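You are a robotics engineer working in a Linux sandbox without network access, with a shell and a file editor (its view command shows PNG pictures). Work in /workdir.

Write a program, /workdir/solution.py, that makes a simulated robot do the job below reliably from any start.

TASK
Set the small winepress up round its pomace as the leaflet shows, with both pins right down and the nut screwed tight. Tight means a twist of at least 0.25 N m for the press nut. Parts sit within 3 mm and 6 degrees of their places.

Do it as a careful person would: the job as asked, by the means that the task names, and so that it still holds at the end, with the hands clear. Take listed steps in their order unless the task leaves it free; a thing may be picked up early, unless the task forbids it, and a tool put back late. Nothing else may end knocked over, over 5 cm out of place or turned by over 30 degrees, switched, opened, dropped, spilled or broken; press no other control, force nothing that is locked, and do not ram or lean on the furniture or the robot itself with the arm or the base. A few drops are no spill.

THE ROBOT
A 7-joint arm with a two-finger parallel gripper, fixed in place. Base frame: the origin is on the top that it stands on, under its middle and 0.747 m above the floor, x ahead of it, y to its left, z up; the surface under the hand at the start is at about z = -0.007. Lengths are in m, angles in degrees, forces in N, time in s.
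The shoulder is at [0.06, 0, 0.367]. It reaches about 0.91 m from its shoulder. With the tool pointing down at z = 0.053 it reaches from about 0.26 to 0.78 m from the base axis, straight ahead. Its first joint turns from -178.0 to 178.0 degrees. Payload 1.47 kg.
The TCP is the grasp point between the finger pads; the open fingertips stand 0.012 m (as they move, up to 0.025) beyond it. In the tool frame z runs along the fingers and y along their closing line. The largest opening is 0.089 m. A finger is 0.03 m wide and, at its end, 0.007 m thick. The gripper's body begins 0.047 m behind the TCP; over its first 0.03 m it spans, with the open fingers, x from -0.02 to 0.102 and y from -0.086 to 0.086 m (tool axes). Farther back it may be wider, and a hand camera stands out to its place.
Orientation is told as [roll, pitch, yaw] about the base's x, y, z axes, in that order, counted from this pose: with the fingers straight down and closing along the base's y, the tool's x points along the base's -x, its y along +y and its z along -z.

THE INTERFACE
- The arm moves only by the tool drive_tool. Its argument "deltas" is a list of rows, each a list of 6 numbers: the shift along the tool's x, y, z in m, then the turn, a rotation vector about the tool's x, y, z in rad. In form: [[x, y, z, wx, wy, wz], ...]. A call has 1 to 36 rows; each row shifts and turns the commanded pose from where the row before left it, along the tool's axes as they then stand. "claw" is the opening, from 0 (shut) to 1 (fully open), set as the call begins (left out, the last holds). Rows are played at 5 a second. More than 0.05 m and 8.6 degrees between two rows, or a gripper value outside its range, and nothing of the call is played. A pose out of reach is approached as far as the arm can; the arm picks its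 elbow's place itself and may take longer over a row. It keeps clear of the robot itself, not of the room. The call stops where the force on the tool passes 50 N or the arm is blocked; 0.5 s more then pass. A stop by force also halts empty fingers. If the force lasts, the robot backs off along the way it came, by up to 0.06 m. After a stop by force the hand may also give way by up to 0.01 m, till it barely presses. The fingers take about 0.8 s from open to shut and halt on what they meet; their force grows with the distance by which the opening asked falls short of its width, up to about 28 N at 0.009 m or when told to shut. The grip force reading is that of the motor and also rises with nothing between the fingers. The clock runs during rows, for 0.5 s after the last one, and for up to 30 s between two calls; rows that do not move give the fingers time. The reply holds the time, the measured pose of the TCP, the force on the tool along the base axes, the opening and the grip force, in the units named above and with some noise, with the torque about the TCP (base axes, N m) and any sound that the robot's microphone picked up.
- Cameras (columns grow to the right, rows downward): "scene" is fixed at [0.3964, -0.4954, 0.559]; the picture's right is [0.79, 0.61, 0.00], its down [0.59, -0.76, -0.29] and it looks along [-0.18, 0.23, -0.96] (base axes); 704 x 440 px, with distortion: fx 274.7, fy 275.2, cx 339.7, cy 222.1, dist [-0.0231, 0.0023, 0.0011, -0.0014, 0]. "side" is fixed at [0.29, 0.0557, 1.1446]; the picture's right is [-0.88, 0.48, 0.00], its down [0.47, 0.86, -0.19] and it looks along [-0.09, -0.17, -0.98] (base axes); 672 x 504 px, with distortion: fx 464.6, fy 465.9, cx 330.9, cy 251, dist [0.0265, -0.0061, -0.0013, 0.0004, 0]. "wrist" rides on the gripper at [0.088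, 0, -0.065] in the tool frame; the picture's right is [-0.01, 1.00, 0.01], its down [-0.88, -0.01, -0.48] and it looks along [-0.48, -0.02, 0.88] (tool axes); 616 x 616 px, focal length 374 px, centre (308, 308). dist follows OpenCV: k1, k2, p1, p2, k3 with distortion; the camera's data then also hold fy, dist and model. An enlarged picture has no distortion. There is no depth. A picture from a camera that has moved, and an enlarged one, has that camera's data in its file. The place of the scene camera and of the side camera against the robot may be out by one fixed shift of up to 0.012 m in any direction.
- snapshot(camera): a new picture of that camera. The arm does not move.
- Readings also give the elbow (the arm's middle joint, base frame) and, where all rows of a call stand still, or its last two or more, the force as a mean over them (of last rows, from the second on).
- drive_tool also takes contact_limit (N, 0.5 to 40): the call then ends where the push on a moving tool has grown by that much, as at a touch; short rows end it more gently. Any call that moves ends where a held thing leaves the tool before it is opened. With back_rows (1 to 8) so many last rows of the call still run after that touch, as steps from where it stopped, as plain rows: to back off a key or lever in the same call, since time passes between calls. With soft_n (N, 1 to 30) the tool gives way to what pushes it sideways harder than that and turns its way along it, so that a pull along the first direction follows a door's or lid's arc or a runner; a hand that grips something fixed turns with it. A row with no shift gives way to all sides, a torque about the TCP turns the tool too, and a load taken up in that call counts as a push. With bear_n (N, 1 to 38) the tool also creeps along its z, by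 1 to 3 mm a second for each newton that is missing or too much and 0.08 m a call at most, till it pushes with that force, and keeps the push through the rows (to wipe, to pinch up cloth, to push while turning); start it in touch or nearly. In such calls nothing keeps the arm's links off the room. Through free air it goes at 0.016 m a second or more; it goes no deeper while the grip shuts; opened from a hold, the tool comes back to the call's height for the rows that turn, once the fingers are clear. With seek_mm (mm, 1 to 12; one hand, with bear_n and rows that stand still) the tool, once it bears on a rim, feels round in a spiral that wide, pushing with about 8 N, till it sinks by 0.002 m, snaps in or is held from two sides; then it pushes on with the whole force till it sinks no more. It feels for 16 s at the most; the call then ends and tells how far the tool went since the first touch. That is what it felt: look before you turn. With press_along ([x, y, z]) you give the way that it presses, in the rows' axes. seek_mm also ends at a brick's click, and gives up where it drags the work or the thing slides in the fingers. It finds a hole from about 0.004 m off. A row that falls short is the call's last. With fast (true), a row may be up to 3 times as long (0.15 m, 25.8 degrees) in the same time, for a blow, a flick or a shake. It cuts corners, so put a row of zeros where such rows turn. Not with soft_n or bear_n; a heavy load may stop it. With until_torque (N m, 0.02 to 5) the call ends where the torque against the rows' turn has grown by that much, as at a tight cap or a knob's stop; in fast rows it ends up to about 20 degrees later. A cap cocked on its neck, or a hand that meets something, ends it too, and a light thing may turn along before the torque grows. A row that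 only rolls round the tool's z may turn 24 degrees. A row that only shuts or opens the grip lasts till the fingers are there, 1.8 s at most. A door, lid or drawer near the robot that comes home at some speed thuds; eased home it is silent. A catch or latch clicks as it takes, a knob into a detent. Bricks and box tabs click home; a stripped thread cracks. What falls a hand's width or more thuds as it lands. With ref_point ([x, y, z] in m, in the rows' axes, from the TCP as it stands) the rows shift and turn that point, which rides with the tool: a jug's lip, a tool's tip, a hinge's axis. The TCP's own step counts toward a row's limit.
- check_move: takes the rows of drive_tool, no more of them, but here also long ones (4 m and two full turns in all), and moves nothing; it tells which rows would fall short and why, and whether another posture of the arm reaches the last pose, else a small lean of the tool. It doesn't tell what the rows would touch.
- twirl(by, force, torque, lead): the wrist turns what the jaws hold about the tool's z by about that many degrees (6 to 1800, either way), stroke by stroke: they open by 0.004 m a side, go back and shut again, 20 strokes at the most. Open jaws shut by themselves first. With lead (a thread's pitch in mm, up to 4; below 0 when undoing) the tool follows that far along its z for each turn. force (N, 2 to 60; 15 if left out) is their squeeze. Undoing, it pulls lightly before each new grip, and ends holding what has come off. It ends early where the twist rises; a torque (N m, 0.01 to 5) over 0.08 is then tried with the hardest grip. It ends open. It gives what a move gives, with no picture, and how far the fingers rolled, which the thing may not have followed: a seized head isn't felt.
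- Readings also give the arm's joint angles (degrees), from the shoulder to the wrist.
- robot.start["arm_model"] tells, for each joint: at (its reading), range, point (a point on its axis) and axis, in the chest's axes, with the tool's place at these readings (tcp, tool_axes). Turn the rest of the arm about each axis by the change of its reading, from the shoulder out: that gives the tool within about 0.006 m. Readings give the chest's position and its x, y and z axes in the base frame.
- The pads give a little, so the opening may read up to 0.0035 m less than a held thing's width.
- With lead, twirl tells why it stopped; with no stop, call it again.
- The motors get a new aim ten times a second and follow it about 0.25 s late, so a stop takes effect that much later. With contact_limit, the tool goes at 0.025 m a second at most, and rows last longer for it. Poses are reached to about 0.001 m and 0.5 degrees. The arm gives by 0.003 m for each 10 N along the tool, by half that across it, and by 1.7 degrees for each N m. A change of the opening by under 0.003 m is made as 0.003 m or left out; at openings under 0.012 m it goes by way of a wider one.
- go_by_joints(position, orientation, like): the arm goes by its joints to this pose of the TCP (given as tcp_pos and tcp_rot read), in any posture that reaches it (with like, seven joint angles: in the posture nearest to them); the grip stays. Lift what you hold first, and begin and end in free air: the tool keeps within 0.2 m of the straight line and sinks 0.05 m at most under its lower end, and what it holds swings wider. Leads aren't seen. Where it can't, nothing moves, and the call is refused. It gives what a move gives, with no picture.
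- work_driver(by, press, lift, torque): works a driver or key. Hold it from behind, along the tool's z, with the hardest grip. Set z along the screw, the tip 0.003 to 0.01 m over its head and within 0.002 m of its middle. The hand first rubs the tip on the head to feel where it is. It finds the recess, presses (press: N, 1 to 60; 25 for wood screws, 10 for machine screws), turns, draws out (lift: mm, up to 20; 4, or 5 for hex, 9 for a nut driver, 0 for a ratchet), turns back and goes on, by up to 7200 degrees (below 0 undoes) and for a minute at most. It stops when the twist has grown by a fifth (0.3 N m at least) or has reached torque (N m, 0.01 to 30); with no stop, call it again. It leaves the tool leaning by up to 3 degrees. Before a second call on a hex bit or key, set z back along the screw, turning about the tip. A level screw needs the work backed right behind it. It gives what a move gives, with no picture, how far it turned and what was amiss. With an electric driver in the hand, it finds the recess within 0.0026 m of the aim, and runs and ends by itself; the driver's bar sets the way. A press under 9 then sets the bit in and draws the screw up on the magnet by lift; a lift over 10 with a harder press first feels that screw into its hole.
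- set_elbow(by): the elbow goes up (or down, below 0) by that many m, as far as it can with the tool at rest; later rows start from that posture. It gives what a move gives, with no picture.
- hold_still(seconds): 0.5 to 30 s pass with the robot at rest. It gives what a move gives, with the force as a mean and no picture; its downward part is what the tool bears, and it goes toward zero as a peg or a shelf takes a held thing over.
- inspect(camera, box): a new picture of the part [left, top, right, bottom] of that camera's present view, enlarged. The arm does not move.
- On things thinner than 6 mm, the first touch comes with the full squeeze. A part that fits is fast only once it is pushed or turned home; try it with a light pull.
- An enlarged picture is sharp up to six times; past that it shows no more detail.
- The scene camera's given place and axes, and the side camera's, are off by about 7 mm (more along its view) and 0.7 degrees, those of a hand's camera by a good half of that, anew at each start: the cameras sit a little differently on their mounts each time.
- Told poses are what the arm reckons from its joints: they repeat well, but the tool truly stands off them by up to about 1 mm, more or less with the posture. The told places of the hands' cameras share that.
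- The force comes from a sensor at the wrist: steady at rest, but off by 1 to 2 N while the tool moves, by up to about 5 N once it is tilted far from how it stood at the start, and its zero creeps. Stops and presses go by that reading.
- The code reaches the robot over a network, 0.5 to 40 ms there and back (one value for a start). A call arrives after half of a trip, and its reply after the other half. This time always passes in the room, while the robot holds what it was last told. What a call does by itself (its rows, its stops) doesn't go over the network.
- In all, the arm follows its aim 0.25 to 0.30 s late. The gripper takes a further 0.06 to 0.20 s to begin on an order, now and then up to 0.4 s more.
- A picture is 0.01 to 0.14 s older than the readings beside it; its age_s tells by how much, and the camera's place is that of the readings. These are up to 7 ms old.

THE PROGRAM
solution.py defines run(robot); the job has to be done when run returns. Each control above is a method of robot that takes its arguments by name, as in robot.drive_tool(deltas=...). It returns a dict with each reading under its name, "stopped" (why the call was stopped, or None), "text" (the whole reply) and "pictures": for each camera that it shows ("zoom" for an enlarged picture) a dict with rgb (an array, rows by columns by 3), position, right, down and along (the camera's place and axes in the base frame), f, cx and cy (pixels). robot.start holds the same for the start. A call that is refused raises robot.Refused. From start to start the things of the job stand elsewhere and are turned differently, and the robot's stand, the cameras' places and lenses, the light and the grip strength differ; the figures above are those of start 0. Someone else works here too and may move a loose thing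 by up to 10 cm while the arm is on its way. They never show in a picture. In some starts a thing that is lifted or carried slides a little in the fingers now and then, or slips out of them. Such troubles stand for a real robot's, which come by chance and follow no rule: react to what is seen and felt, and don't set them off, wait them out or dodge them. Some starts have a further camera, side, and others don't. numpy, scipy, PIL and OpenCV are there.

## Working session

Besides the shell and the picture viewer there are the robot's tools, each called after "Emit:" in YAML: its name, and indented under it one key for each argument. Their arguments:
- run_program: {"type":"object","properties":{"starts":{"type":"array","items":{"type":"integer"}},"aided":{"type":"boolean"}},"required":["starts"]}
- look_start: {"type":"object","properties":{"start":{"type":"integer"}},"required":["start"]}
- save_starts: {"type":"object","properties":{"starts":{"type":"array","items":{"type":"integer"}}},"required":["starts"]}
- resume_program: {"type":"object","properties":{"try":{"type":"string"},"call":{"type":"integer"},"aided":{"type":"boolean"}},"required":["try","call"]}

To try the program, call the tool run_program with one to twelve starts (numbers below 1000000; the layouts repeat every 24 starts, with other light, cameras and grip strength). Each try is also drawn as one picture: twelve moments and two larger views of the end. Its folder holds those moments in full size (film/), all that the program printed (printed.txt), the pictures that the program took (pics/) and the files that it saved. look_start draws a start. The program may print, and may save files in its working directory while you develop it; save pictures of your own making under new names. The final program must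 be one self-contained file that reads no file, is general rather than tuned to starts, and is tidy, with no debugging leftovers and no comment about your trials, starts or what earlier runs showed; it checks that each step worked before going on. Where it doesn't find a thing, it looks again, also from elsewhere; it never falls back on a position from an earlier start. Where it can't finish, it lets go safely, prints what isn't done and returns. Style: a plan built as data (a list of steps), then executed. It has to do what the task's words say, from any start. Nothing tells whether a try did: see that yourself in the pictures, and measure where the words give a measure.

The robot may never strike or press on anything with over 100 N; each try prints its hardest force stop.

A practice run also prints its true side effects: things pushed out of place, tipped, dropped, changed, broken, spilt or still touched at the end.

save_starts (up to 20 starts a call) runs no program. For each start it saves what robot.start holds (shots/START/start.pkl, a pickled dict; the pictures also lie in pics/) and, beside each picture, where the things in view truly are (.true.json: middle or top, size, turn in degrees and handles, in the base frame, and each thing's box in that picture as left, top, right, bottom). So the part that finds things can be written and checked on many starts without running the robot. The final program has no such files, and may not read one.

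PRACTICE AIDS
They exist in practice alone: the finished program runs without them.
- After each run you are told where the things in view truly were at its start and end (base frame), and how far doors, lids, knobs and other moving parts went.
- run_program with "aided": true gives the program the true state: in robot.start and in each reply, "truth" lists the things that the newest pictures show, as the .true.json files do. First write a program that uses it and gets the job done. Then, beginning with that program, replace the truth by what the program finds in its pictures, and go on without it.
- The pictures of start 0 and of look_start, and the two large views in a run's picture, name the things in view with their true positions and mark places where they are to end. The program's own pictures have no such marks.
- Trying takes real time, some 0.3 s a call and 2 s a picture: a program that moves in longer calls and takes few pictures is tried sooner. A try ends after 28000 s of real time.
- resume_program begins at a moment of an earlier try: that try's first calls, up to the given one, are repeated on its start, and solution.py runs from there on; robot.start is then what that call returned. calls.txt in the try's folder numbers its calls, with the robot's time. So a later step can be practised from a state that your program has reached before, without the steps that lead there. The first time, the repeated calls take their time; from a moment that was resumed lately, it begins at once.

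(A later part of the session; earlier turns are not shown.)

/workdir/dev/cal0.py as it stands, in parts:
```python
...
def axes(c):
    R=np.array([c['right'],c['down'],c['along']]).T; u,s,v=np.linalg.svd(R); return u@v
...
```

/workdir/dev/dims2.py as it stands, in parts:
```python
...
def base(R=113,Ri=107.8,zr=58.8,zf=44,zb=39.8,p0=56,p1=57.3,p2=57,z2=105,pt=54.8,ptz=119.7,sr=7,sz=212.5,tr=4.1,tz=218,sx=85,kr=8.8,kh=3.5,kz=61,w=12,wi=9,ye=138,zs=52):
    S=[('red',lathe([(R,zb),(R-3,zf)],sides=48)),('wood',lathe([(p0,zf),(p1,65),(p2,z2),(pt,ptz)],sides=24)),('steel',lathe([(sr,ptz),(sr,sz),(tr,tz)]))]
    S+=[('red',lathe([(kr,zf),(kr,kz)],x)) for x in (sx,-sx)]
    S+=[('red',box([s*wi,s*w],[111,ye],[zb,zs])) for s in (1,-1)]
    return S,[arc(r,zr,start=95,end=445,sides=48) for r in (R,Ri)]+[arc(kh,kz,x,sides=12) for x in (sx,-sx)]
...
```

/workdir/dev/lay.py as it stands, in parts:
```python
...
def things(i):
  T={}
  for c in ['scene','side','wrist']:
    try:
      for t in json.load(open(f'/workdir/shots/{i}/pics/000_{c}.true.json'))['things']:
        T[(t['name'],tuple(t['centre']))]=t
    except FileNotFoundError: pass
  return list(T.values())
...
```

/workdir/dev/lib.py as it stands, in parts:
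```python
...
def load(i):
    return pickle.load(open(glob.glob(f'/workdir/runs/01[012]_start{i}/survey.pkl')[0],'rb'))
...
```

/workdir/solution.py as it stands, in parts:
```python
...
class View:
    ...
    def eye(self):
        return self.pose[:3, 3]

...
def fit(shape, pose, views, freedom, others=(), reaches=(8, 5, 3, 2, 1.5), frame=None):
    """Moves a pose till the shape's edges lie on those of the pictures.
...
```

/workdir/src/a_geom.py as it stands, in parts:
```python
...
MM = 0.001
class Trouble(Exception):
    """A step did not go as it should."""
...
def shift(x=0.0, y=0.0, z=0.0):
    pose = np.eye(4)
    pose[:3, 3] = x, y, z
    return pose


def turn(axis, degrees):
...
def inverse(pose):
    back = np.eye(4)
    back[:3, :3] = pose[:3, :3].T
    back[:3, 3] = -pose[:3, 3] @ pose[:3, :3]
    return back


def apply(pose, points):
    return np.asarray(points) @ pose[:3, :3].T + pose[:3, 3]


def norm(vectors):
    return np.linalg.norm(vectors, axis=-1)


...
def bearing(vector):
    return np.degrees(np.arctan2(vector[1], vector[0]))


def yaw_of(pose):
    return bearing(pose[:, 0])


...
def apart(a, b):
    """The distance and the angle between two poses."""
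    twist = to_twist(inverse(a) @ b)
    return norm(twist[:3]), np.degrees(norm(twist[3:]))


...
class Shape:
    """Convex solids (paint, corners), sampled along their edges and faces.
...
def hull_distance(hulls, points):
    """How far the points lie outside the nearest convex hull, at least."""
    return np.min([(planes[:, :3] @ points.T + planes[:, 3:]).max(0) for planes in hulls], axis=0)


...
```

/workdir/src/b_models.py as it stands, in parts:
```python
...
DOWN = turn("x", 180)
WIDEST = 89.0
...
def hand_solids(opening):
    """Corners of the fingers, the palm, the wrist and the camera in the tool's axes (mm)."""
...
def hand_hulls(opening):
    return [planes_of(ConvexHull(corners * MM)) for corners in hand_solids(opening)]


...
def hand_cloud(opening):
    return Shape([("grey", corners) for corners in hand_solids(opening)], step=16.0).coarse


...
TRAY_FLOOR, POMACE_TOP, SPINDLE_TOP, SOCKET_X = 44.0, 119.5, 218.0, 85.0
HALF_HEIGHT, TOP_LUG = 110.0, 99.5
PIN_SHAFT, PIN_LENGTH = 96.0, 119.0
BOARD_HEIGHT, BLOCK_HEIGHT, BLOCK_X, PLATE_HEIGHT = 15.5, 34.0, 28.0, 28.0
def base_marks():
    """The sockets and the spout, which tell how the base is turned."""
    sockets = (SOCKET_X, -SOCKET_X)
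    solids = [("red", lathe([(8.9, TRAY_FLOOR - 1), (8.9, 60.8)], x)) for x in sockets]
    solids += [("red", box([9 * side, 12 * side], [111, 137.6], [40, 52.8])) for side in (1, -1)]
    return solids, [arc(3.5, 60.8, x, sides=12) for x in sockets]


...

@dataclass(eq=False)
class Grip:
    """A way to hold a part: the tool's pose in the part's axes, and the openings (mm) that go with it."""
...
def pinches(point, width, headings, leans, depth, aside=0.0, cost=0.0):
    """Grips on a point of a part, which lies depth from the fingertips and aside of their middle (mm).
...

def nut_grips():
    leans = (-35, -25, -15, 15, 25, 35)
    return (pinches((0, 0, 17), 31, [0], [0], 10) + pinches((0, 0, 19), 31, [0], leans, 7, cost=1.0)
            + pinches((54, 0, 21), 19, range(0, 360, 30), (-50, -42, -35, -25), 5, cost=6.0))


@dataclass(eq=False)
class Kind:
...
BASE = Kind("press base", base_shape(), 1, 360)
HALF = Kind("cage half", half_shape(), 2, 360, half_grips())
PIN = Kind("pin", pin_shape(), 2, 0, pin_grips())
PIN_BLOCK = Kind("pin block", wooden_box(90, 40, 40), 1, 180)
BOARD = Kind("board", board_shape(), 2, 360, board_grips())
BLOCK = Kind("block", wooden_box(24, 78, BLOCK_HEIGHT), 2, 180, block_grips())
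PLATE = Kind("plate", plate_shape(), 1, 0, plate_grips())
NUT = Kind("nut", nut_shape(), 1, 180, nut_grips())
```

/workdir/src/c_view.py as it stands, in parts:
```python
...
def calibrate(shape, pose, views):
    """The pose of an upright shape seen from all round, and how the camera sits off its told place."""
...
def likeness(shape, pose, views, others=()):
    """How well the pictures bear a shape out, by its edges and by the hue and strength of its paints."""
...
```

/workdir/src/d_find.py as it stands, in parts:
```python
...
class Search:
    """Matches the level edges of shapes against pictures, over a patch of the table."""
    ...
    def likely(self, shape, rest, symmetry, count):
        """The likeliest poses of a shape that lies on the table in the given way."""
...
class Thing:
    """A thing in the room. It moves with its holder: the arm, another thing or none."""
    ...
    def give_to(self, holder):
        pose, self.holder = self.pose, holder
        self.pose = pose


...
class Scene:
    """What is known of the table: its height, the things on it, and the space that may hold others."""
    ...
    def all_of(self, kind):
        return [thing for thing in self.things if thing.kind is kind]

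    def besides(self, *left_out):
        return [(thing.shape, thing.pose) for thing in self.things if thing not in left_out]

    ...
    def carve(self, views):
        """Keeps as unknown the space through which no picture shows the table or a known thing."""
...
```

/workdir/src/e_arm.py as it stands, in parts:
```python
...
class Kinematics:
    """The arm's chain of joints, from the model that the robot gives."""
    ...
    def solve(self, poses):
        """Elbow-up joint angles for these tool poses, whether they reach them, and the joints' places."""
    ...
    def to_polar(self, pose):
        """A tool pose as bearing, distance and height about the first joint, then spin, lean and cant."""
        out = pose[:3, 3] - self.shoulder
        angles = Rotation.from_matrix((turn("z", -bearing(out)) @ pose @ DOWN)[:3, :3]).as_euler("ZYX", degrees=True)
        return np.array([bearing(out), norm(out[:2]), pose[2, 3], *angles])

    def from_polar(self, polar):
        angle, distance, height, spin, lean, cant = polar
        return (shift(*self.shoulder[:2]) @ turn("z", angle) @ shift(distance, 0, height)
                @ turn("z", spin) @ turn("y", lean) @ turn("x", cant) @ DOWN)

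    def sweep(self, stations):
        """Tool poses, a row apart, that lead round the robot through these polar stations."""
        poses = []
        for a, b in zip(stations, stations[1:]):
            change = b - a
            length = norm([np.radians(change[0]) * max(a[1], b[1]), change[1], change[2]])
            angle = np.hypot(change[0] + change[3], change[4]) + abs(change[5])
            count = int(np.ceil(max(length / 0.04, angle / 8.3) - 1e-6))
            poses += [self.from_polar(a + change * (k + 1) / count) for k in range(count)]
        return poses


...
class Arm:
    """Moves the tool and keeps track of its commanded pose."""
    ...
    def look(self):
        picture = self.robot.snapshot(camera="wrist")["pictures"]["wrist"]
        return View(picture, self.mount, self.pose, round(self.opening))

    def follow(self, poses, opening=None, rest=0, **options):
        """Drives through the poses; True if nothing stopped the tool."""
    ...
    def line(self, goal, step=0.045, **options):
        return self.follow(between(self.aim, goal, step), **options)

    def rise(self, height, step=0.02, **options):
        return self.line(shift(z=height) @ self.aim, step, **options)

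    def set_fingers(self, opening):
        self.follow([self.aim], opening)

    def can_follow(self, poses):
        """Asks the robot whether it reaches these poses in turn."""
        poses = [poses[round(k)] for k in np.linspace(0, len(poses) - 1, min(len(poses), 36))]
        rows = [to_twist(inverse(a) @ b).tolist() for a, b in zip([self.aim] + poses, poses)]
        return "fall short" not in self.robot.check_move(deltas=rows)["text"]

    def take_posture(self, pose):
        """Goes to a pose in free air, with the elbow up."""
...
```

View /workdir/dev/a.png

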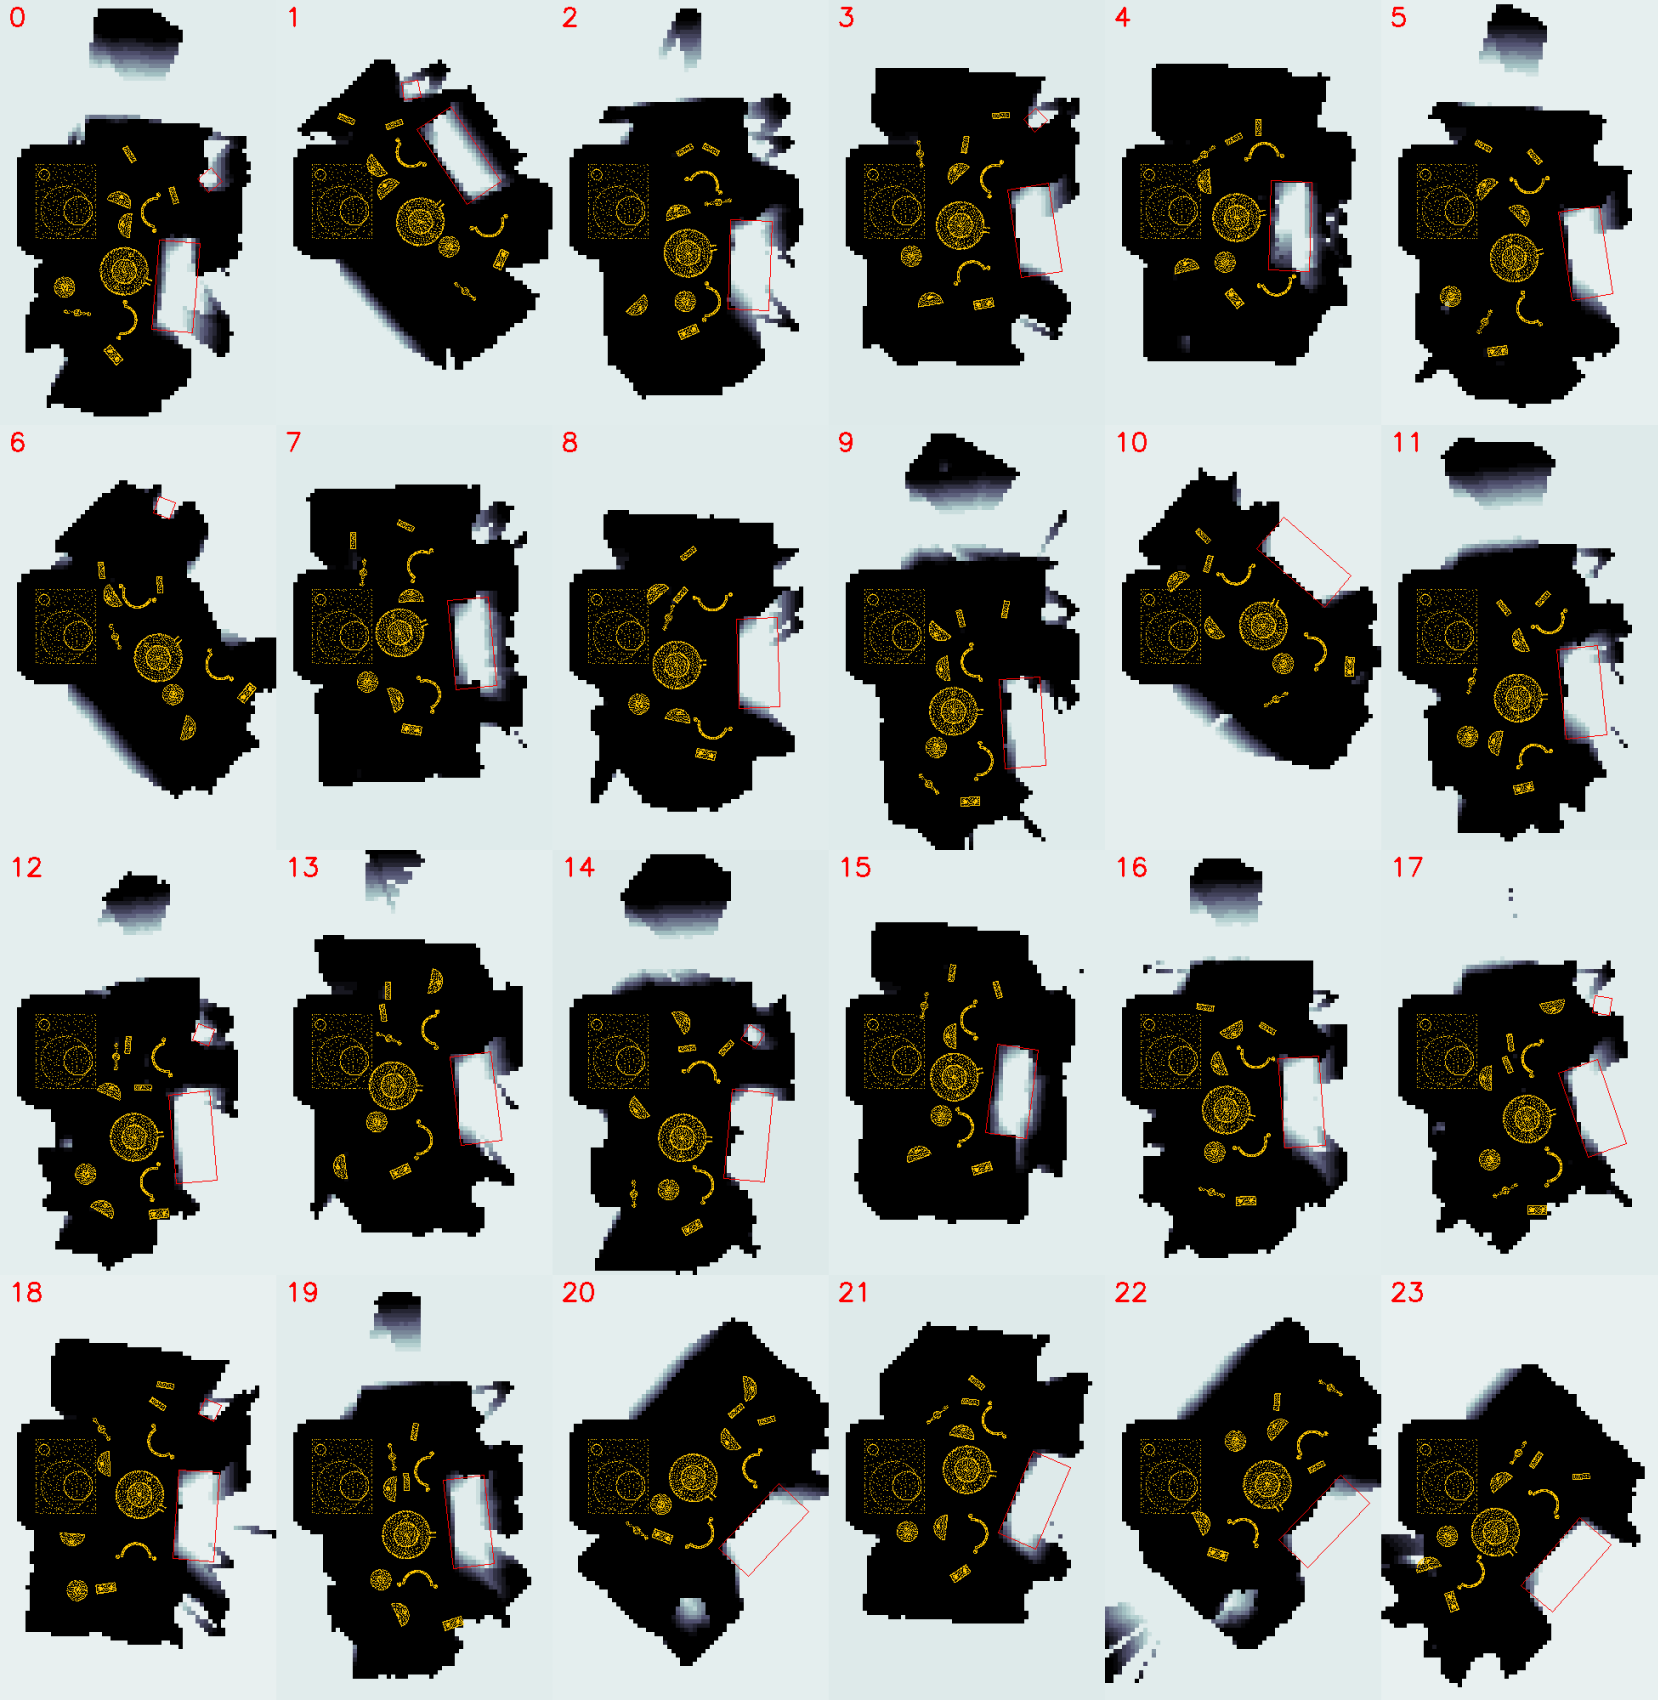

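```bash
cd /workdir && python3 - <<'EOF'
s=open('src/b_models.py').read()
a=s.index('def nut_grips'); b=s.index('@dataclass(eq=False)\nclass Kind')
s=s[:a]+'''def nut_grips():
    """Only the upright grip serves for screwing; the others bring the nut within its reach."""
    return (pinches((0, 0, 17), 31, [0], [0], 10)
            + pinches((0, 0, 19), 31, (0, -22, 22), (-45, -35, -25, -15, 15, 25, 35), 7, cost=AWKWARD))


'''+s[b:]
s=s.replace('''@dataclass(eq=False)
class Grip:''','''AWKWARD = 15.0


@dataclass(eq=False)
class Grip:''')
open('src/b_models.py','w').write(s)
s=open('src/e_arm.py').read()
s=s.replace("def sweep(self, stations):","def sweep(self, stations, fineness=1):").replace("count = int(np.ceil(max(length / 0.04, angle / 8.3) - 1e-6))","count = int(np.ceil(fineness * max(length / 0.04, angle / 8.3) - 1e-6))")
open('src/e_arm.py','w').write(s)
EOF
cat > src/f_plan.py <<'EOF'


# ---------------------------------------------------------------- choosing grips and routes

def cheapest(options, rough, extra):
    """The option for which the rough and the extra cost add up to least, and that sum."""
    best, least = None, np.inf
    for option in sorted(options, key=rough):
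        if rough(option) >= least:
            break
        cost = rough(option) + extra(option)
        if cost < least:
            best, least = option, cost
    return best, least


def crowding(tree, points, margin):
    """A cost for each row of points that grows as they come within the margin of the tree's points."""
    nearness = (1 - np.minimum(tree.query(points, distance_upper_bound=margin)[0] / margin, 1)) ** 2
    return 10 * nearness.max(-1) + 40 * nearness.mean(-1)


def tightness(tool, opening, cloud):
    """A cost for how near the hand comes to the points; endless where it would touch them."""
    local = apply(inverse(tool), cloud)
    local = local[((local > [-0.085, -0.115, -0.275]) & (local < [0.14, 0.115, 0.035])).all(1)]
    hulls, cost = hand_hulls(opening), 0.0
    for part, least, ample in ((hulls[:2] + hulls[5:7], 1.0, 4.0), (hulls[2:5] + hulls[7:], 3.5, 18.0)):
        gap = hull_distance(part, local).min(initial=1.0) / MM
        cost += np.inf if gap < least else 3 * (max(ample - gap, 0) / (ample - least)) ** 2
    return cost


class Planner:
    def __init__(self, kinematics, scene):
        self.kinematics, self.scene = kinematics, scene

    def strain(self, tools, known):
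        """A cost for the arm's posture at each tool pose; endless where it is out of reach."""
        joints, reached, pivots = self.kinematics.solve(tools)
        low, high = np.degrees(self.kinematics.limits)
        spare = np.minimum(joints - low, high - joints)
        shares = np.linspace(0, 1, 8)[:, None, None]
        links = np.concatenate([pivots[:, a] + shares * (pivots[:, b] - pivots[:, a]) for a, b in ((3, 5), (5, 6))])
        links = links.transpose(1, 0, 2)
        cost = 3 * (np.maximum(1 - spare / 20, 0) ** 2).sum(1)
        return np.where(reached, cost + crowding(known, links, 0.1) + crowding(self.scene.unknown, links, 0.1), np.inf)

    def choose(self, thing, ways, grips):
        """The best grip to take a thing and bring it along one of the ways, each a list of its poses.

        Gives the grip, the thing's pose (as it may be counted turned), the way, and the cost.
        """
        cloud = self.scene.cloud(thing)
        known = cKDTree(cloud)
        lifts = [[shift(z=z) @ thing.pose @ spin for z in (0, 0.025, 0.06)] for spin in thing.kind.turns]
        ends = {}
        for grip in grips:
            for index, way in enumerate(lifts + ways):
                ends[grip, index] = [pose @ grip.tool for pose in way]
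        strains = self.strain([tools[k] for tools in ends.values() for k in (0, -1)], known)
        strains = dict(zip(ends, strains.reshape(-1, 2).max(1)))

        @lru_cache(maxsize=None)
        def nearness(grip, index):
            opening, tools = grip.wide if index < len(lifts) else grip.loose, ends[grip, index]
            hands = np.array([apply(tool, hand_cloud(opening)) for tool in tools])
            corners = np.array([apply(tool, np.vstack(hand_solids(opening)) * MM) for tool in tools])
            if corners[..., 2].min() < self.scene.table + 1.5 * MM:
                return np.inf
            return max(tightness(tool, opening, cloud) for tool in tools) + crowding(self.scene.unknown, hands, 0.03).max()

        def rough(option):
            grip, take, bring = option
            return grip.cost + strains[grip, take] + strains[grip, bring]

        def extra(option):
            grip, take, bring = option
            return nearness(grip, take) + nearness(grip, bring)

        options = itertools.product(grips, range(len(lifts)), range(len(lifts), len(lifts + ways)))
        best, cost = cheapest(options, rough, extra)
        if best is None:
            return None, None, None, cost
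        return best[0], lifts[best[1]][0], (lifts + ways)[best[2]], cost

    def route(self, start, goal, opening, held=None):
        """Three legs of tool poses (up, across, down) that keep the hand and its load clear of things."""
        kinematics, known = self.kinematics, cKDTree(self.scene.cloud(held))
        body = np.vstack([hand_cloud(opening)] + ([apply(held.local, held.shape.coarse)] if held else []))
        a, b = tuple(kinematics.to_polar(start)), tuple(kinematics.to_polar(goal))

        def sweep(stations, fineness=1):
            return kinematics.sweep(np.array(stations), fineness)

        @lru_cache(maxsize=None)
        def length(*pair):
            return 0.05 * len(sweep(pair))

        @lru_cache(maxsize=None)
        def risk(*pair):
            tools = sweep(pair, 2)
            if not tools:
                return 0.0
            points = np.array([apply(tool, body) for tool in tools])
            near = 3 * crowding(known, points, 0.035) + crowding(self.scene.unknown, points, 0.045)
            return (near + 0.2 * self.strain(tools, known)).sum() / 2

        def climbs(end, height, span):
            distance, height = float(np.clip(end[1], *span)), max(end[2], height)
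            return [[end, (end[0], *corner, *end[3:]), (end[0], distance, height, *end[3:])]
                    for corner in {(distance, height), (end[1], height), (distance, end[2])}]

        options = [up + down[::-1] for height in (0, 0.24, 0.3, 0.36, 0.42, 0.5)
                   for span in ((0, 1), (0.3, 0.6), (0.33, 0.42))
                   for up in climbs(a, height, span) for down in climbs(b, height, span)]
        best, _ = cheapest(options, lambda way: sum(map(length, way, way[1:])), lambda way: sum(map(risk, way, way[1:])))
        if best is None:
            raise Trouble("the arm has no way there")
        return [sweep(pair) for pair in zip(best, best[1:])]

    def free_spots(self, thing):
        """Places on the table, within easy reach, where there is room for the thing; the nearest first."""
        scene = self.scene
        spots = np.array([self.kinematics.from_polar([angle, distance, scene.table, 0, 0, 0])[:3, 3]
                          for angle in range(-100, 91, 5) for distance in np.arange(0.3, 0.66, 0.025)])
        room = cKDTree(np.vstack([scene.cloud(thing), scene.unknown.data])[:, :2]).query(spots[:, :2])[0]
        room -= thing.shape.radius
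        order = np.argsort(norm(spots - thing.pose[:3, 3]) - 8 * np.minimum(room, 0.05))
        return spots[order[room[order] > 0.015]]
EOF
cat > src/g_job.py <<'EOF'


# ---------------------------------------------------------------- looking and handling

STANDING = (4, 4, 0.3, 0.1, 0.1, 3)
LEANING = (3, 3, 0.5, 2, 2, 0.1)
NEAR = (10, 7, 5, 3, 2, 1.5)


class Job:
    def __init__(self, robot):
        self.arm = Arm(robot)
        self.kinematics = self.arm.kinematics
        self.scene = Scene()
        self.planner = Planner(self.kinematics, self.scene)
        self.base = self.held = self.grip = None

    # ---- moving about

    def travel(self, goal, opening=None):
        """Brings the tool to a pose in free air."""
        arm = self.arm
        legs = self.planner.route(arm.aim, goal, round(max(arm.opening, opening or 0)), self.held)
        up, onward = (sum((leg + leg[-1:] for leg in part), []) for part in (legs[:2], legs[2:]))
        if not arm.can_follow(up + onward + [goal]):
            arm.follow(up or [arm.aim])
            arm.take_posture(arm.aim)
            up = []
        if not arm.follow(up + onward + [goal], opening) or apart(arm.pose, goal)[0] > 4 * MM:
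            raise Trouble("the arm did not get there")

    def sweep_to(self, polar):
        kinematics = self.kinematics
        if not self.arm.follow(kinematics.sweep([kinematics.to_polar(self.arm.aim), np.array(polar)]) or [self.arm.aim], rest=1):
            raise Trouble("the arm was stopped")

    # ---- the survey

    def overview(self, distance=0.46):
        """Pictures of the whole table from above."""
        arm, views = self.arm, []
        here = self.kinematics.to_polar(arm.aim)[0]
        arm.rise(0.48 - arm.aim[2, 3], 0.045, opening=WIDEST)
        arm.take_posture(self.kinematics.from_polar([here, 0.42, 0.5, 0, -27, 0]))
        for angle in np.linspace(-100, 88, 8)[::1 if here < 0 else -1]:
            self.sweep_to([angle, distance, 0.5, 0, -27, 0])
            views.append(arm.look())
        return views

    def find_base(self, views):
        """Finds the base, looks at it from four sides and learns from that how the camera sits."""
        arm, scene, shape = self.arm, self.scene, BASE.shape
        pose = Search(views, REACH_LOW, REACH_HIGH, scene.table, 0.005).likely(shape, np.eye(4), 0, 1)[0]
        angle, distance = self.kinematics.to_polar(pose @ DOWN)[:2]
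        self.sweep_to([angle, distance, 0.45, -135, 0, 0])
        for spin in (-135, -45, 45, 135):
            self.sweep_to([angle, distance, 0.33, spin, 0, 0])
            views.append(arm.look())
        pose = fit(shape, pose, views[-4:], (8, 8, 8, 0.01, 0.01, 0.1), reaches=(18, 14, 10, 6))
        for rough in (True, False):
            pose, arm.mount = calibrate(shape, pose, views)
            scene.table = pose[2, 3]
            for view in views:
                view.pose = view.told @ arm.mount
            if rough:
                search = Search(views[-4:], pose[:2, 3] - 0.145, pose[:2, 3] + 0.145, scene.table, 0.002)
                marks = search.likely(Shape(*base_marks()), np.eye(4), 360, 1)[0]
                pose = shift(*pose[:3, 3]) @ turn("z", yaw_of(marks))
        if likeness(shape, pose, views[-4:]) < 0.7:
            raise Trouble("the press base was not found")
        self.base = Thing(BASE, pose)
        scene.things = [self.base]

    def survey(self):
        scene, views = self.scene, self.overview()
        self.find_base(views)
        search = Search(views[:-4], REACH_LOW, REACH_HIGH, scene.table, 0.0025)
        for kind in (HALF, BOARD, PLATE, NUT, PIN_BLOCK, BLOCK):
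            for _ in range(kind.count):
                pose = scene.spot(kind, search, scene.besides())
                if pose is None:
                    raise Trouble(f"a {kind.name} was not found")
                scene.things.append(Thing(kind, pose))
        scene.things += [Thing(PIN, shift(x, 0, 0.005), *scene.all_of(PIN_BLOCK)) for x in (-0.025, 0.025)]
        scene.carve(views)

    # ---- measuring

    def measure(self, thing, views, freedom, frame=None, reaches=NEAR):
        """Brings a thing's pose up to date; False if the pictures do not show it about there."""
        others = self.scene.besides(thing)
        pose = fit(thing.shape, thing.pose, views, freedom, others, reaches, frame)
        if likeness(thing.shape, pose, views, others) < SEEN:
            return False
        thing.pose = pose
        return True

    def measure_held(self, views):
        if not self.measure(self.held, views, (1.5, 0.3, 1.0, 0.7, 3, 2), self.arm.pose @ self.grip.anchor):
            raise Trouble(f"the {self.held.kind.name} is not in the fingers as it was")

    def check_hold(self):
        if abs(self.arm.opening - self.grip.width + 1) > 4.5:
            raise Trouble(f"the fingers do not hold the {self.held.kind.name}")

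    def sight(self):
        """Measures the held thing and the base in one picture."""
        self.check_hold()
        views = [self.arm.look()]
        self.measure_held(views)
        self.measure(self.base, views, (0.5, 0.5, 0.1, 0.01, 0.01, 0.1), reaches=(5, 3, 2, 1.5))

    # ---- taking and putting

    def take(self, thing, grip):
        """Picks a thing up and checks how it lies in the fingers."""
        arm = self.arm
        self.travel(shift(z=0.06) @ thing.pose @ grip.tool, grip.wide)
        views = [arm.look()]
        if thing.kind is PIN:
            self.measure(thing.holder, views, STANDING)
        if not self.measure(thing, views, LEANING if thing.kind is PIN else STANDING):
            raise Trouble(f"the {thing.kind.name} is not where it was")
        grasp = thing.pose @ grip.tool
        arm.line(shift(z=0.04) @ grasp)
        if not arm.line(grasp, contact_limit=5):
            raise Trouble("the fingers met something")
        arm.set_fingers(0)
        self.held, self.grip = thing, grip
        thing.give_to(arm)
        thing.local = shift(y=-(thing.local @ grip.tool)[1, 3]) @ thing.local
        self.check_hold()
        arm.rise(0.06 if thing.kind is PIN else 0.025, 0.008)
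        self.measure_held([arm.look()])

    def carry(self, pose, step=0.045, **options):
        """Moves the held thing straight to a pose; True if nothing stopped it."""
        return self.arm.line(pose @ inverse(self.held.local), step, **options)

    def let_go(self, holder):
        self.arm.set_fingers(self.grip.loose)
        self.held.give_to(holder)
        self.held = None
        self.arm.rise(0.06, 0.015)

    def park(self, thing):
        """Moves a thing to a free place where it can be taken with a better grip."""
        ways = []
        for spot in self.planner.free_spots(thing)[:40:8]:
            swing = bearing(spot - self.kinematics.shoulder) - bearing(thing.pose[:3, 3] - self.kinematics.shoulder)
            pose = shift(*spot) @ turn("z", yaw_of(thing.pose) + swing)
            ways.append([shift(z=0.04) @ pose, pose])
        grip, pose, way, _ = self.planner.choose(thing, ways, thing.kind.grips)
        if grip is None:
            raise Trouble(f"the hand cannot get at the {thing.kind.name}")
        thing.pose = pose
        self.take(thing, grip)
        self.travel(way[0] @ inverse(thing.local))
        self.carry(shift(z=-0.004) @ way[1], contact_limit=4)
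        self.let_go(None)

    def fetch(self, step):
        """Takes a part for the step to the beginning of its way; gives its seat, turned to suit the grip."""
        seats = [step.seat @ spin for spin in step.kind.turns]
        ways = [[self.base.pose @ shift(*np.array(offset) * MM) @ seat for offset in step.way] for seat in seats]
        loose = [thing for thing in self.scene.all_of(step.kind) if thing.holder is not self.base]
        for parked in (False, True):
            choices = [(thing, *self.planner.choose(thing, ways, step.kind.grips)) for thing in loose]
            thing, grip, pose, way, cost = min(choices, key=lambda choice: choice[-1])
            if cost < AWKWARD or parked:
                break
            self.park(thing)
        if grip is None:
            raise Trouble(f"no grip serves for the {step.kind.name}")
        thing.pose = pose
        self.take(thing, grip)
        self.travel(way[0] @ inverse(thing.local))
        return inverse(self.base.pose) @ way[-1]

    def at(self, seat, x=0.0, y=0.0, z=0.0):
        """The pose that lies off a seat by so many millimetres along the base's axes."""
        return self.base.pose @ shift(x * MM, y * MM, z * MM) @ seat

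    def height_over(self, seat):
        return (self.held.pose[2, 3] - self.at(seat)[2, 3]) / MM

    def verify(self, thing, seat):
        views = [self.arm.look()]
        self.measure(self.base, views, (0.5, 0.5, 0.1, 0.01, 0.01, 0.1), reaches=(5, 3, 2, 1.5))
        seen = self.measure(thing, views, (2, 2, 0.5, 0.5, 0.5, 2 if thing.kind.symmetry else 0.01))
        distance, angle = apart(thing.pose, self.at(seat))
        if not seen or distance > 2.5 * MM or angle > 4:
            raise Trouble(f"the {thing.kind.name} does not sit in its place")


# ---------------------------------------------------------------- the steps

def close_in(job, step, seat):
    """Lowers a cage half beside the pomace and slides it in, so that the lugs pass between each other."""
    out = step.way[0][1]
    job.sight()
    job.carry(job.at(seat, *step.way[0]))
    job.carry(job.at(seat, 0, out, -4), contact_limit=5)
    job.sight()
    floor = job.height_over(seat)
    job.carry(job.at(seat, 0, out, floor + 1.2))
    job.carry(job.at(seat, 0, 0, floor + 1.2), contact_limit=6)
    job.sight()
    job.carry(job.at(seat, 0, 0, floor - 0.5))


def insert_pin(job, step, seat):
    job.sight()
    job.carry(job.at(seat, z=PIN_SHAFT + 4))
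    job.sight()
    job.carry(job.at(seat, z=PIN_SHAFT + 3))
    job.carry(job.at(seat, z=-3), contact_limit=8)


def lay_on(job, step, seat):
    job.sight()
    for offset in step.way[:-1]:
        job.carry(job.at(seat, *offset), contact_limit=4)
    job.sight()
    job.carry(job.at(seat, *step.way[-2]))
    job.carry(job.at(seat, z=-5), contact_limit=4)


def screw_on(job, step, seat):
    arm = job.arm
    job.sight()
    job.carry(job.at(seat, z=8))
    job.sight()
    job.carry(job.at(seat, z=7))
    job.carry(job.at(seat, z=-12), contact_limit=4)
    job.sight()
    for stroke in range(16):
        free = arm.follow([arm.aim @ turn("z", 20 * k) for k in range(1, 10)], bear_n=4, until_torque=0.4)
        if not free:
            break
        job.sight()
        here = arm.aim
        arm.set_fingers(job.grip.wide)
        job.held.give_to(job.base)
        arm.rise(0.032)
        arm.follow([arm.aim @ turn("z", -20 * k) for k in range(1, 10)])
        arm.line(here @ turn("z", -180), contact_limit=5)
        arm.set_fingers(0)
        job.held.pose = job.held.pose @ turn("z", 180)
        job.held.give_to(arm)


@dataclass(eq=False)
class Step:
    """A part, its seat in the base's axes, the offsets (mm) by which it comes there, and how it is put in."""
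    name: str
    kind: Kind
    seat: np.ndarray
    way: list
    action: object


def seat_at(x, z, yaw=0):
    return shift(x * MM, 0, z * MM) @ turn("z", yaw)


def from_above(*heights):
    return [(0, 0, height) for height in (*heights, 0)]


def from_side(y):
    return [(0, y, 45), (0, y, 0), (0, y / 2, 0), (0, 0, 0)]


PIN_SEAT = TRAY_FLOOR + TOP_LUG - PIN_SHAFT
BOARD_TOP = POMACE_TOP + BOARD_HEIGHT
BLOCK_TOP = BOARD_TOP + BLOCK_HEIGHT

PLAN = [
    Step("first cage half", HALF, seat_at(0, TRAY_FLOOR), from_side(22), close_in),
    Step("second cage half", HALF, seat_at(0, TRAY_FLOOR, 180), from_side(-22), close_in),
    Step("first pin", PIN, seat_at(SOCKET_X, PIN_SEAT), from_above(125, 40), insert_pin),
    Step("second pin", PIN, seat_at(-SOCKET_X, PIN_SEAT), from_above(125, 40), insert_pin),
    Step("first board", BOARD, seat_at(0, POMACE_TOP), [(0, 15, 65), (0, 1, 45), (0, 1, 10), (0, 0, 0)], lay_on),
    Step("second board", BOARD, seat_at(0, POMACE_TOP, 180), [(0, -15, 65), (0, -1, 45), (0, -1, 20), (0, 0, 0)], lay_on),
    Step("first block", BLOCK, seat_at(BLOCK_X, BOARD_TOP), [(10, 0, 55), (0, 0, 35), (0, 0, 0)], lay_on),
    Step("second block", BLOCK, seat_at(-BLOCK_X, BOARD_TOP), [(-10, 0, 55), (0, 0, 35), (0, 0, 0)], lay_on),
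    Step("plate", PLATE, seat_at(0, BLOCK_TOP), from_above(75, 54), lay_on),
    Step("nut", NUT, seat_at(0, SPINDLE_TOP - 4), from_above(30), screw_on),
]


def run(robot):
    job = Job(robot)
    job.survey()
    for step in PLAN:
        seat = job.fetch(step)
        thing = job.held
        step.action(job, step, seat)
        job.let_go(job.base)
        job.verify(thing, seat)
EOF
cat > dev/plan0.py <<'EOF'
exec(open('/workdir/dev/lib.py').read())
KN={k.name:k for k in (BASE,HALF,PIN,PIN_BLOCK,BOARD,BLOCK,PLATE,NUT)}
K=Kinematics(pickle.load(open('/workdir/shots/0/start.pkl','rb')))
def scene(i):
    sc=Scene(); sc.table,th,u=pickle.load(open(f'/tmp/scene{i}.pkl','rb')); sc.unknown=cKDTree(u); sc.things=[Thing(KN[n],p) for n,p in th]; return sc
if __name__=='__main__':
  for k in KN.values():
    if k.grips and sys.argv[1]=='0': print(k.name,np.array([tightness(g.tool,g.loose,k.shape.cloud) for g in k.grips][:45]))
  for i in map(int,sys.argv[1:]):
    sc=scene(i); P=Planner(K,sc); base=sc.things[0]; o=[]; t0=time.time()
    for step in PLAN:
        seats=[step.seat@s for s in step.kind.turns]
        ways=[[base.pose@shift(*np.array(of)*MM)@seat for of in step.way] for seat in seats]
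        ch=[(t,*P.choose(t,ways,step.kind.grips)) for t in sc.all_of(step.kind) if t.holder is not base]
        t,g,pose,way,c=min(ch,key=lambda c:c[-1])
        if g is None: o.append('   NONE      '); way=ways[0]
        else:
            a=K.to_polar(way[-1]@g.tool); o.append(f"{c:4.1f}/{a[4]:3.0f}/{g.width}{'*' if c>=AWKWARD else ' '} ")
        t.pose=way[-1]; t.give_to(base)
    print(f'{i:2d}',*o,round(time.time()-t0,1),flush=True)
EOF
export OMP_NUM_THREADS=1 OPENBLAS_NUM_THREADS=1; (python3 dev/plan0.py $(seq 0 11) >/tmp/p0 & python3 dev/plan0.py $(seq 12 23) >/tmp/p1; wait); cat /tmp/p0 /tmp/p1
```

```text
cage half [inf inf inf inf inf inf inf inf inf inf inf inf inf inf inf inf inf inf inf inf inf inf inf inf inf inf inf inf inf inf inf inf inf inf inf inf inf inf inf inf]
pin [0. 0. 0. 0. 0. 0. 0. 0. 0. 0. 0. 0. 0.]
board [0.81 0.12 0.   0.   0.   0.   0.   0.12 1.03 0.76 0.09 0.   0.   0.   0.   0.   0.12 0.78 1.03 0.1  0.   0.   0.   0.   0.   0.1  0.99 0.91 0.12 0.   0.   0.   0.
 0.   0.1  1.02 0.6  0.06 0.   0.   0.   0.   0.   0.09 0.62]
block [0.   0.   0.   0.   0.   0.   0.   0.   0.   0.   0.   0.   0.   0.   0.   0.   0.   0.   0.8  0.8  0.26 0.01 0.   0.02 0.26 0.8  0.8 ]
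plate [0.   0.92 0.87 1.17 0.07 0.   0.   0.11 1.72]
nut [0.   0.06 0.   0.   0.   0.   0.   0.   1.4  1.02 0.26 0.   0.   0.26 0.97 2.24 0.84 0.23 0.   0.   0.23 0.99]
 0  3.2/ 18/10    5.6/-18/10    0.0/ -0/16    0.1/ -8/16    4.9/ 20/15      NONE        0.6/ 15/78    0.6/-15/78    0.0/ -0/31    0.0/ -0/31   4.4
 1  0.7/-18/10    3.7/-18/10    0.3/  8/16    2.8/ 20/16      NONE          NONE        0.6/ 15/78    3.5/  8/78    0.1/  8/31    0.0/ -0/31   4.7
 2  0.9/-18/10   12.9/-18/10    0.0/  0/16    0.5/ -8/16    0.2/ 10/15    9.7/ 30/15    0.6/ 15/78    5.2/  8/78    0.0/  0/31    0.0/  0/31   4.4
 3  0.5/ 18/10      NONE        0.7/  8/16    1.2/ 20/16    0.6/ 10/15      NONE        1.3/ 15/78    2.4/ 25/78    1.0/ 25/31   15.6/ 15/31*  4.6
 4  3.2/ 18/10      NONE        0.4/  8/16    1.5/ 20/16    8.7/ -0/15      NONE        1.0/ 15/78    4.8/ 35/78    0.4/ 15/31    4.1/  0/31   4.8
 5  0.5/ 18/10    1.3/ 18/10    0.0/  0/16    0.5/ -8/16    0.2/ 10/15      NONE        0.6/ 15/78    1.8/ -8/78    1.0/ 25/31    0.0/  0/31   3.5
 6  0.5/ 18/10    2.9/-18/10    2.1/ 30/16    8.5/-35/16    1.1/ -0/15      NONE        0.6/ 15/78    0.7/-15/78    0.0/ -0/31   17.7/ 35/31*  4.8
 7  0.5/ 18/10      NONE        1.2/ 20/16    2.3/ 30/16    0.7/ 10/15      NONE        2.2/ 25/78   15.4/ 35/78*   1.0/ 25/31   12.0/ -0/31   3.7
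 8  0.5/ 18/10    5.2/-18/10    0.1/  0/16    2.9/-28/16    0.6/-10/15      NONE        0.6/ 15/78   13.6/  8/78    0.4/ 15/31   16.7/ 25/31*  4.7
 9  2.4/ 18/10    7.4/-18/10    1.9/-28/16    2.6/-35/16    9.5/ 20/15      NONE        0.6/ 15/78    2.3/ 15/78    0.0/ -0/31    0.0/ -0/31   4.0
10  0.5/-18/10    3.2/ 18/10    1.2/-20/16    1.5/-20/16    5.3/ -0/15      NONE        0.6/ 15/78    0.8/-15/78    0.0/  0/31    0.0/  0/31   4.2
11  0.5/-18/10    1.4/-18/10    1.2/-20/16    1.2/-20/16    0.2/-10/15    2.9/ -0/15    0.6/ 15/78    0.8/ 15/78    0.0/ -0/31   16.0/ 25/31*  4.3
12  2.4/-18/10    2.0/-18/10    2.0/ 30/16    2.9/ 30/16    0.2/-10/15      NONE        0.6/ 15/78    0.9/ 15/78    0.0/  0/31   17.9/ 35/31*  4.5
13  1.2/ 18/10   15.9/ 30/10*   0.7/  8/16    2.9/ 30/16    0.7/ 10/15      NONE        3.5/ 25/78      NONE        0.7/ 15/31   16.5/ 25/31*  3.8
14  0.5/-18/10    9.0/-18/10    2.5/-28/16    2.5/-35/16    0.2/ 10/15    2.2/ 20/15    0.6/ 15/78    1.1/ 15/78    0.0/ -0/31    0.0/ -0/31   3.6
15  2.3/-18/10      NONE        0.3/  8/16    2.9/ 30/16    1.2/-10/15      NONE        1.0/ 15/78    8.4/  8/78    0.5/ 15/31    5.2/  0/31   4.3
16  0.5/ 18/10    3.7/ 18/10    0.0/ -0/16    1.1/ -8/16    1.2/ 20/15      NONE        0.6/-15/78    2.4/ 15/78    0.1/ -8/31    0.0/ -0/31   3.5
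17  1.9/-18/10    4.3/-18/10    1.2/ 20/16    5.0/ 30/16    0.2/-10/15      NONE        1.4/ 15/78    5.2/ 15/78    0.0/ -0/31    0.0/ -0/31   4.7
18  1.9/ 18/10    5.9/-30/10    1.3/ 20/16    0.0/  0/16    0.7/ 10/15      NONE        2.4/ 15/78    0.6/ 15/78    0.1/  8/31   15.4/ 15/31*  4.5
19  1.0/-18/10      NONE        1.2/ 20/16    3.2/ 30/16    0.2/ 10/15      NONE        0.6/ 15/78    1.9/ 15/78    0.0/ -0/31   16.1/ 25/31*  4.1
20  0.5/ 18/10    2.8/ 18/10    3.3/ 30/16    0.7/  8/16    0.2/-10/15      NONE        3.5/ -0/78    0.6/ 15/78    2.1/ 25/31   16.1/ 25/31*  4.9
21  0.5/ 18/10    6.2/ 18/10    1.3/ 20/16    0.0/ -0/16    0.2/ 10/15   10.3/ -0/15    2.4/ 15/78    0.6/-15/78    1.0/ 25/31    0.1/ -0/31   5.2
22  0.5/-18/10    0.5/ 18/10    0.1/ -0/16    0.0/  0/16    0.2/ 10/15    6.7/ 30/15    0.7/-15/78    0.6/ 15/78    0.1/ -0/31      NONE       3.9
23  0.5/ 18/10      NONE        0.5/  8/16    0.8/  8/16   18.7/ 20/15*     NONE        1.0/ 15/78    1.3/ 15/78    0.6/ 15/31    0.6/ -0/31   4.7
```

```bash
cd /workdir && cat > dev/q.py <<'EOF'
__name__='x'
exec(open('/workdir/dev/plan0.py').read())
np.set_printoptions(precision=0)
print(np.degrees(K.limits))
for r in (.1,.13,.16,.19,.22,.25,.3):
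    for z in (.02,.15,.3):
        j,ok,pv=K.solve([K.from_polar([0,r,z,0,0,0])]); print(r,z,ok,j[0],pv[0,3]*1000,pv[0,5]*1000)
np.set_printoptions(precision=2)
for i in range(24):
    sc=scene(i); b=sc.things[0].pose; print(i,K.to_polar(b@turn('z',90)@DOWN)[[0,1,3]],end=' ')
print()
sc=scene(0); base=sc.things[0]; P=Planner(K,sc)
for step in PLAN[:5]:
    t=[t for t in sc.all_of(step.kind) if t.holder is not base][0]; t.pose=base.pose@step.seat; t.give_to(base)
step=PLAN[5]; cl=sc.cloud()
for g in BOARD.grips[4::9]:
    tl=[base.pose@shift(*np.array(of)*MM)@step.seat@g.tool for of in step.way]
    print(K.to_polar(tl[-1]),P.strain(tl,cKDTree(cl)),np.array([tightness(t,g.loose,cl) for t in tl]))
EOF
python3 dev/q.py
```

```text
[[-169. -110. -169.    3. -169.  -89. -169.]
 [ 169.  112.  169.  175.  169.  172.  169.]]
0.1 0.02 [False] [  -1. -110.   -0.  175.   -0.  117.   -0.] [-233.    2.  316.] [ 44.  -1. 531.]
0.1 0.15 [False] [  -0. -110.   -0.  175.   -0.  109.   -0.] [-233.    0.  316.] [ 44.  -0. 531.]
0.1 0.3 [ True] [ -0. -93.  -0. 172.   0. 102.  -0.] [-236.    0.  401.] [ 84.   0. 547.]
0.13 0.02 [False] [ -0.  24.  -0. 175.   0. -32.  -0.] [228.  -0. 613.] [189.  -0. 264.]
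0.13 0.15 [False] [  -0. -110.   -0.  175.   -0.  100.   -0.] [-233.    0.  316.] [ 44.  -0. 531.]
0.13 0.3 [ True] [ -0. -83.  -0. 171.   0.  93.  -0.] [-225.    0.  454.] [114.   0. 547.]
0.16 0.02 [False] [ -0.  24.  -0. 175.   0. -27.  -0.] [228.  -0. 613.] [189.   0. 264.]
0.16 0.15 [False] [ -0. -97.  -0. 175.  -0.  81.  -0.] [-237.    0.  387.] [ 84.  -0. 530.]
0.16 0.3 [ True] [ -0. -73.  -0. 169.   0.  84.  -0.] [-204.    0.  503.] [144.   0. 547.]
0.19 0.02 [False] [ -0.  23.  -0. 175.   0. -21.  -0.] [225.  -0. 615.] [190.   0. 265.]
0.19 0.15 [False] [ -0. -47.  -0. 175.  -0.  42.  -0.] [-120.   -0.  604.] [199.  -0. 456.]
0.19 0.3 [ True] [ -0. -63.  -0. 166.   0.  77.  -0.] [-177.    0.  547.] [174.   0. 547.]
0.22 0.02 [ True] [ -0.  22.  -0. 173.   0. -15.  -0.] [221.  -0. 618.] [204.   0. 267.]
0.22 0.15 [False] [ -0. -31.  -0. 175.   0.  32.  -0.] [-46.  -0. 645.] [218.  -0. 413.]
0.22 0.3 [ True] [ -0. -54.  -0. 162.   0.  71.  -0.] [-145.    0.  582.] [204.  -0. 547.]
0.25 0.02 [ True] [ -0.  22.  -0. 168.   0. -11.  -0.] [220.  -0. 618.] [234.   0. 267.]
0.25 0.15 [ True] [ -0. -22.  -0. 173.   0.  29.  -0.] [ -0.  -0. 658.] [234.  -0. 397.]
0.25 0.3 [ True] [ -0. -45.  -0. 158.   0.  67.  -0.] [-111.   -0.  610.] [234.  -0. 547.]
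0.3 0.02 [ True] [  0.  24.  -0. 159.  -0.  -3.  -0.] [227.  -0. 613.] [284.  -0. 267.]
0.3 0.15 [ True] [ -0. -11.  -0. 163.   0.  28.  -0.] [ 57.  -0. 665.] [284.  -0. 397.]
0.3 0.3 [ True] [ -0. -33.  -0. 151.   0.  62.  -0.] [-54.  -0. 642.] [284.  -0. 547.]
0 [-52.76   0.36  29.57] 1 [-9.54  0.31 51.11] 2 [-36.51   0.34  48.01] 3 [-15.39   0.26   5.64] 4 [-7.27  0.25 17.35] 5 [-40.87   0.34  54.2 ] 6 [-15.43   0.39  57.53] 7 [ 3.65  0.21 18.4 ] 8 [-32.47   0.26  37.68] 9 [-58.49   0.42  56.85] 10 [ 7.12  0.38 55.88] 11 [-46.7    0.4   49.27] 12 [-53.78   0.45  59.49] 13 [-32.79   0.22  28.  ] 14 [-56.16   0.44  53.41] 15 [-19.07   0.24  32.51] 16 [-48.91   0.31  32.13] 17 [-40.71   0.42  55.28] 18 [ -8.16   0.29 -23.28] 19 [-43.43   0.34  43.36] 20 [  7.25   0.3  -52.27] 21 [ 14.96   0.29 -23.33] 22 [  0.74   0.4  -63.7 ] 23 [-52.2    0.28   4.06] 
[-56.07   0.32   0.16 122.88   0.    -0.02] [0.02 0.01 0.04 0.07] [0.   0.17  inf  inf]
[-56.07   0.32   0.16 137.88   0.01  -0.02] [0.02 0.01 0.04 0.07] [0.   0.17  inf  inf]
[-56.07   0.32   0.16 152.88   0.01  -0.02] [0.23 0.13 0.16 0.18] [0.   0.17  inf  inf]
[-56.07   0.32   0.16 167.88   0.01  -0.01] [3.02 2.71 2.75 2.75] [0.   0.17 2.15  inf]
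[ -56.07    0.32    0.16 -177.12    0.02   -0.01] [inf inf inf inf] [0.   0.15 0.54  inf]
[ -56.07    0.32    0.16 -162.12    0.02   -0.  ] [1.03 1.27 1.31 1.35] [0.   0.   0.07 2.82]
[ -56.07    0.32    0.16 -147.12    0.02    0.  ] [0.02 0.01 0.04 0.07] [0.   0.   0.01 1.11]
[ -56.07    0.32    0.16 -132.12    0.02    0.01] [0.02 0.01 0.04 0.07] [0.   0.   0.08 2.63]
[ -56.07    0.32    0.16 -117.12    0.02    0.01] [0.02 0.01 0.04 0.07] [0.   0.14 0.52 5.13]
[ -56.07    0.32    0.16 -102.12    0.01    0.01] [0.02 0.01 0.04 0.07] [0.   0.17 2.17  inf]
[-56.07   0.32   0.16 -87.12   0.01   0.02] [0.02 0.01 0.04 0.07] [0.   0.17  inf  inf]
[-56.07   0.32   0.16 -72.12   0.     0.02] [0.02 0.01 0.04 0.07] [0.   0.17  inf  inf]
[-56.07   0.32   0.16 -57.12  -0.     0.02] [0.02 0.01 0.04 0.07] [0.   0.17  inf  inf]
[-56.07   0.32   0.16 -42.12  -0.01   0.02] [0.02 0.01 0.04 0.07] [0.   0.17  inf  inf]
[-56.07   0.32   0.16 -27.12  -0.01   0.02] [0.02 0.01 0.04 0.07] [0.   0.17  inf  inf]
[-56.07   0.32   0.16 -12.12  -0.01   0.01] [0.02 0.01 0.04 0.07] [0.   0.17 2.15  inf]
[-56.07   0.32   0.16   2.88  -0.02   0.01] [0.02 0.01 0.04 0.07] [0.   0.15 0.54  inf]
[-56.07   0.32   0.16  17.88  -0.02   0.  ] [0.02 0.01 0.04 0.07] [0.   0.   0.07 2.82]
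[-56.07   0.32   0.16  32.88  -0.02  -0.  ] [0.02 0.01 0.04 0.07] [0.   0.   0.01 1.11]
[-56.07   0.32   0.16  47.88  -0.02  -0.01] [0.02 0.01 0.04 0.07] [0.   0.   0.08 2.63]
[-56.07   0.32   0.16  62.88  -0.02  -0.01] [0.02 0.01 0.04 0.07] [0.   0.14 0.52 5.13]
[-56.07   0.32   0.16  77.88  -0.01  -0.01] [0.02 0.01 0.04 0.07] [0.   0.17 2.17  inf]
[-56.07   0.32   0.16  92.88  -0.01  -0.02] [0.02 0.01 0.04 0.07] [0.   0.17  inf  inf]
[-56.07   0.32   0.16 107.88  -0.    -0.02] [0.02 0.01 0.04 0.07] [0.   0.17  inf  inf]
```

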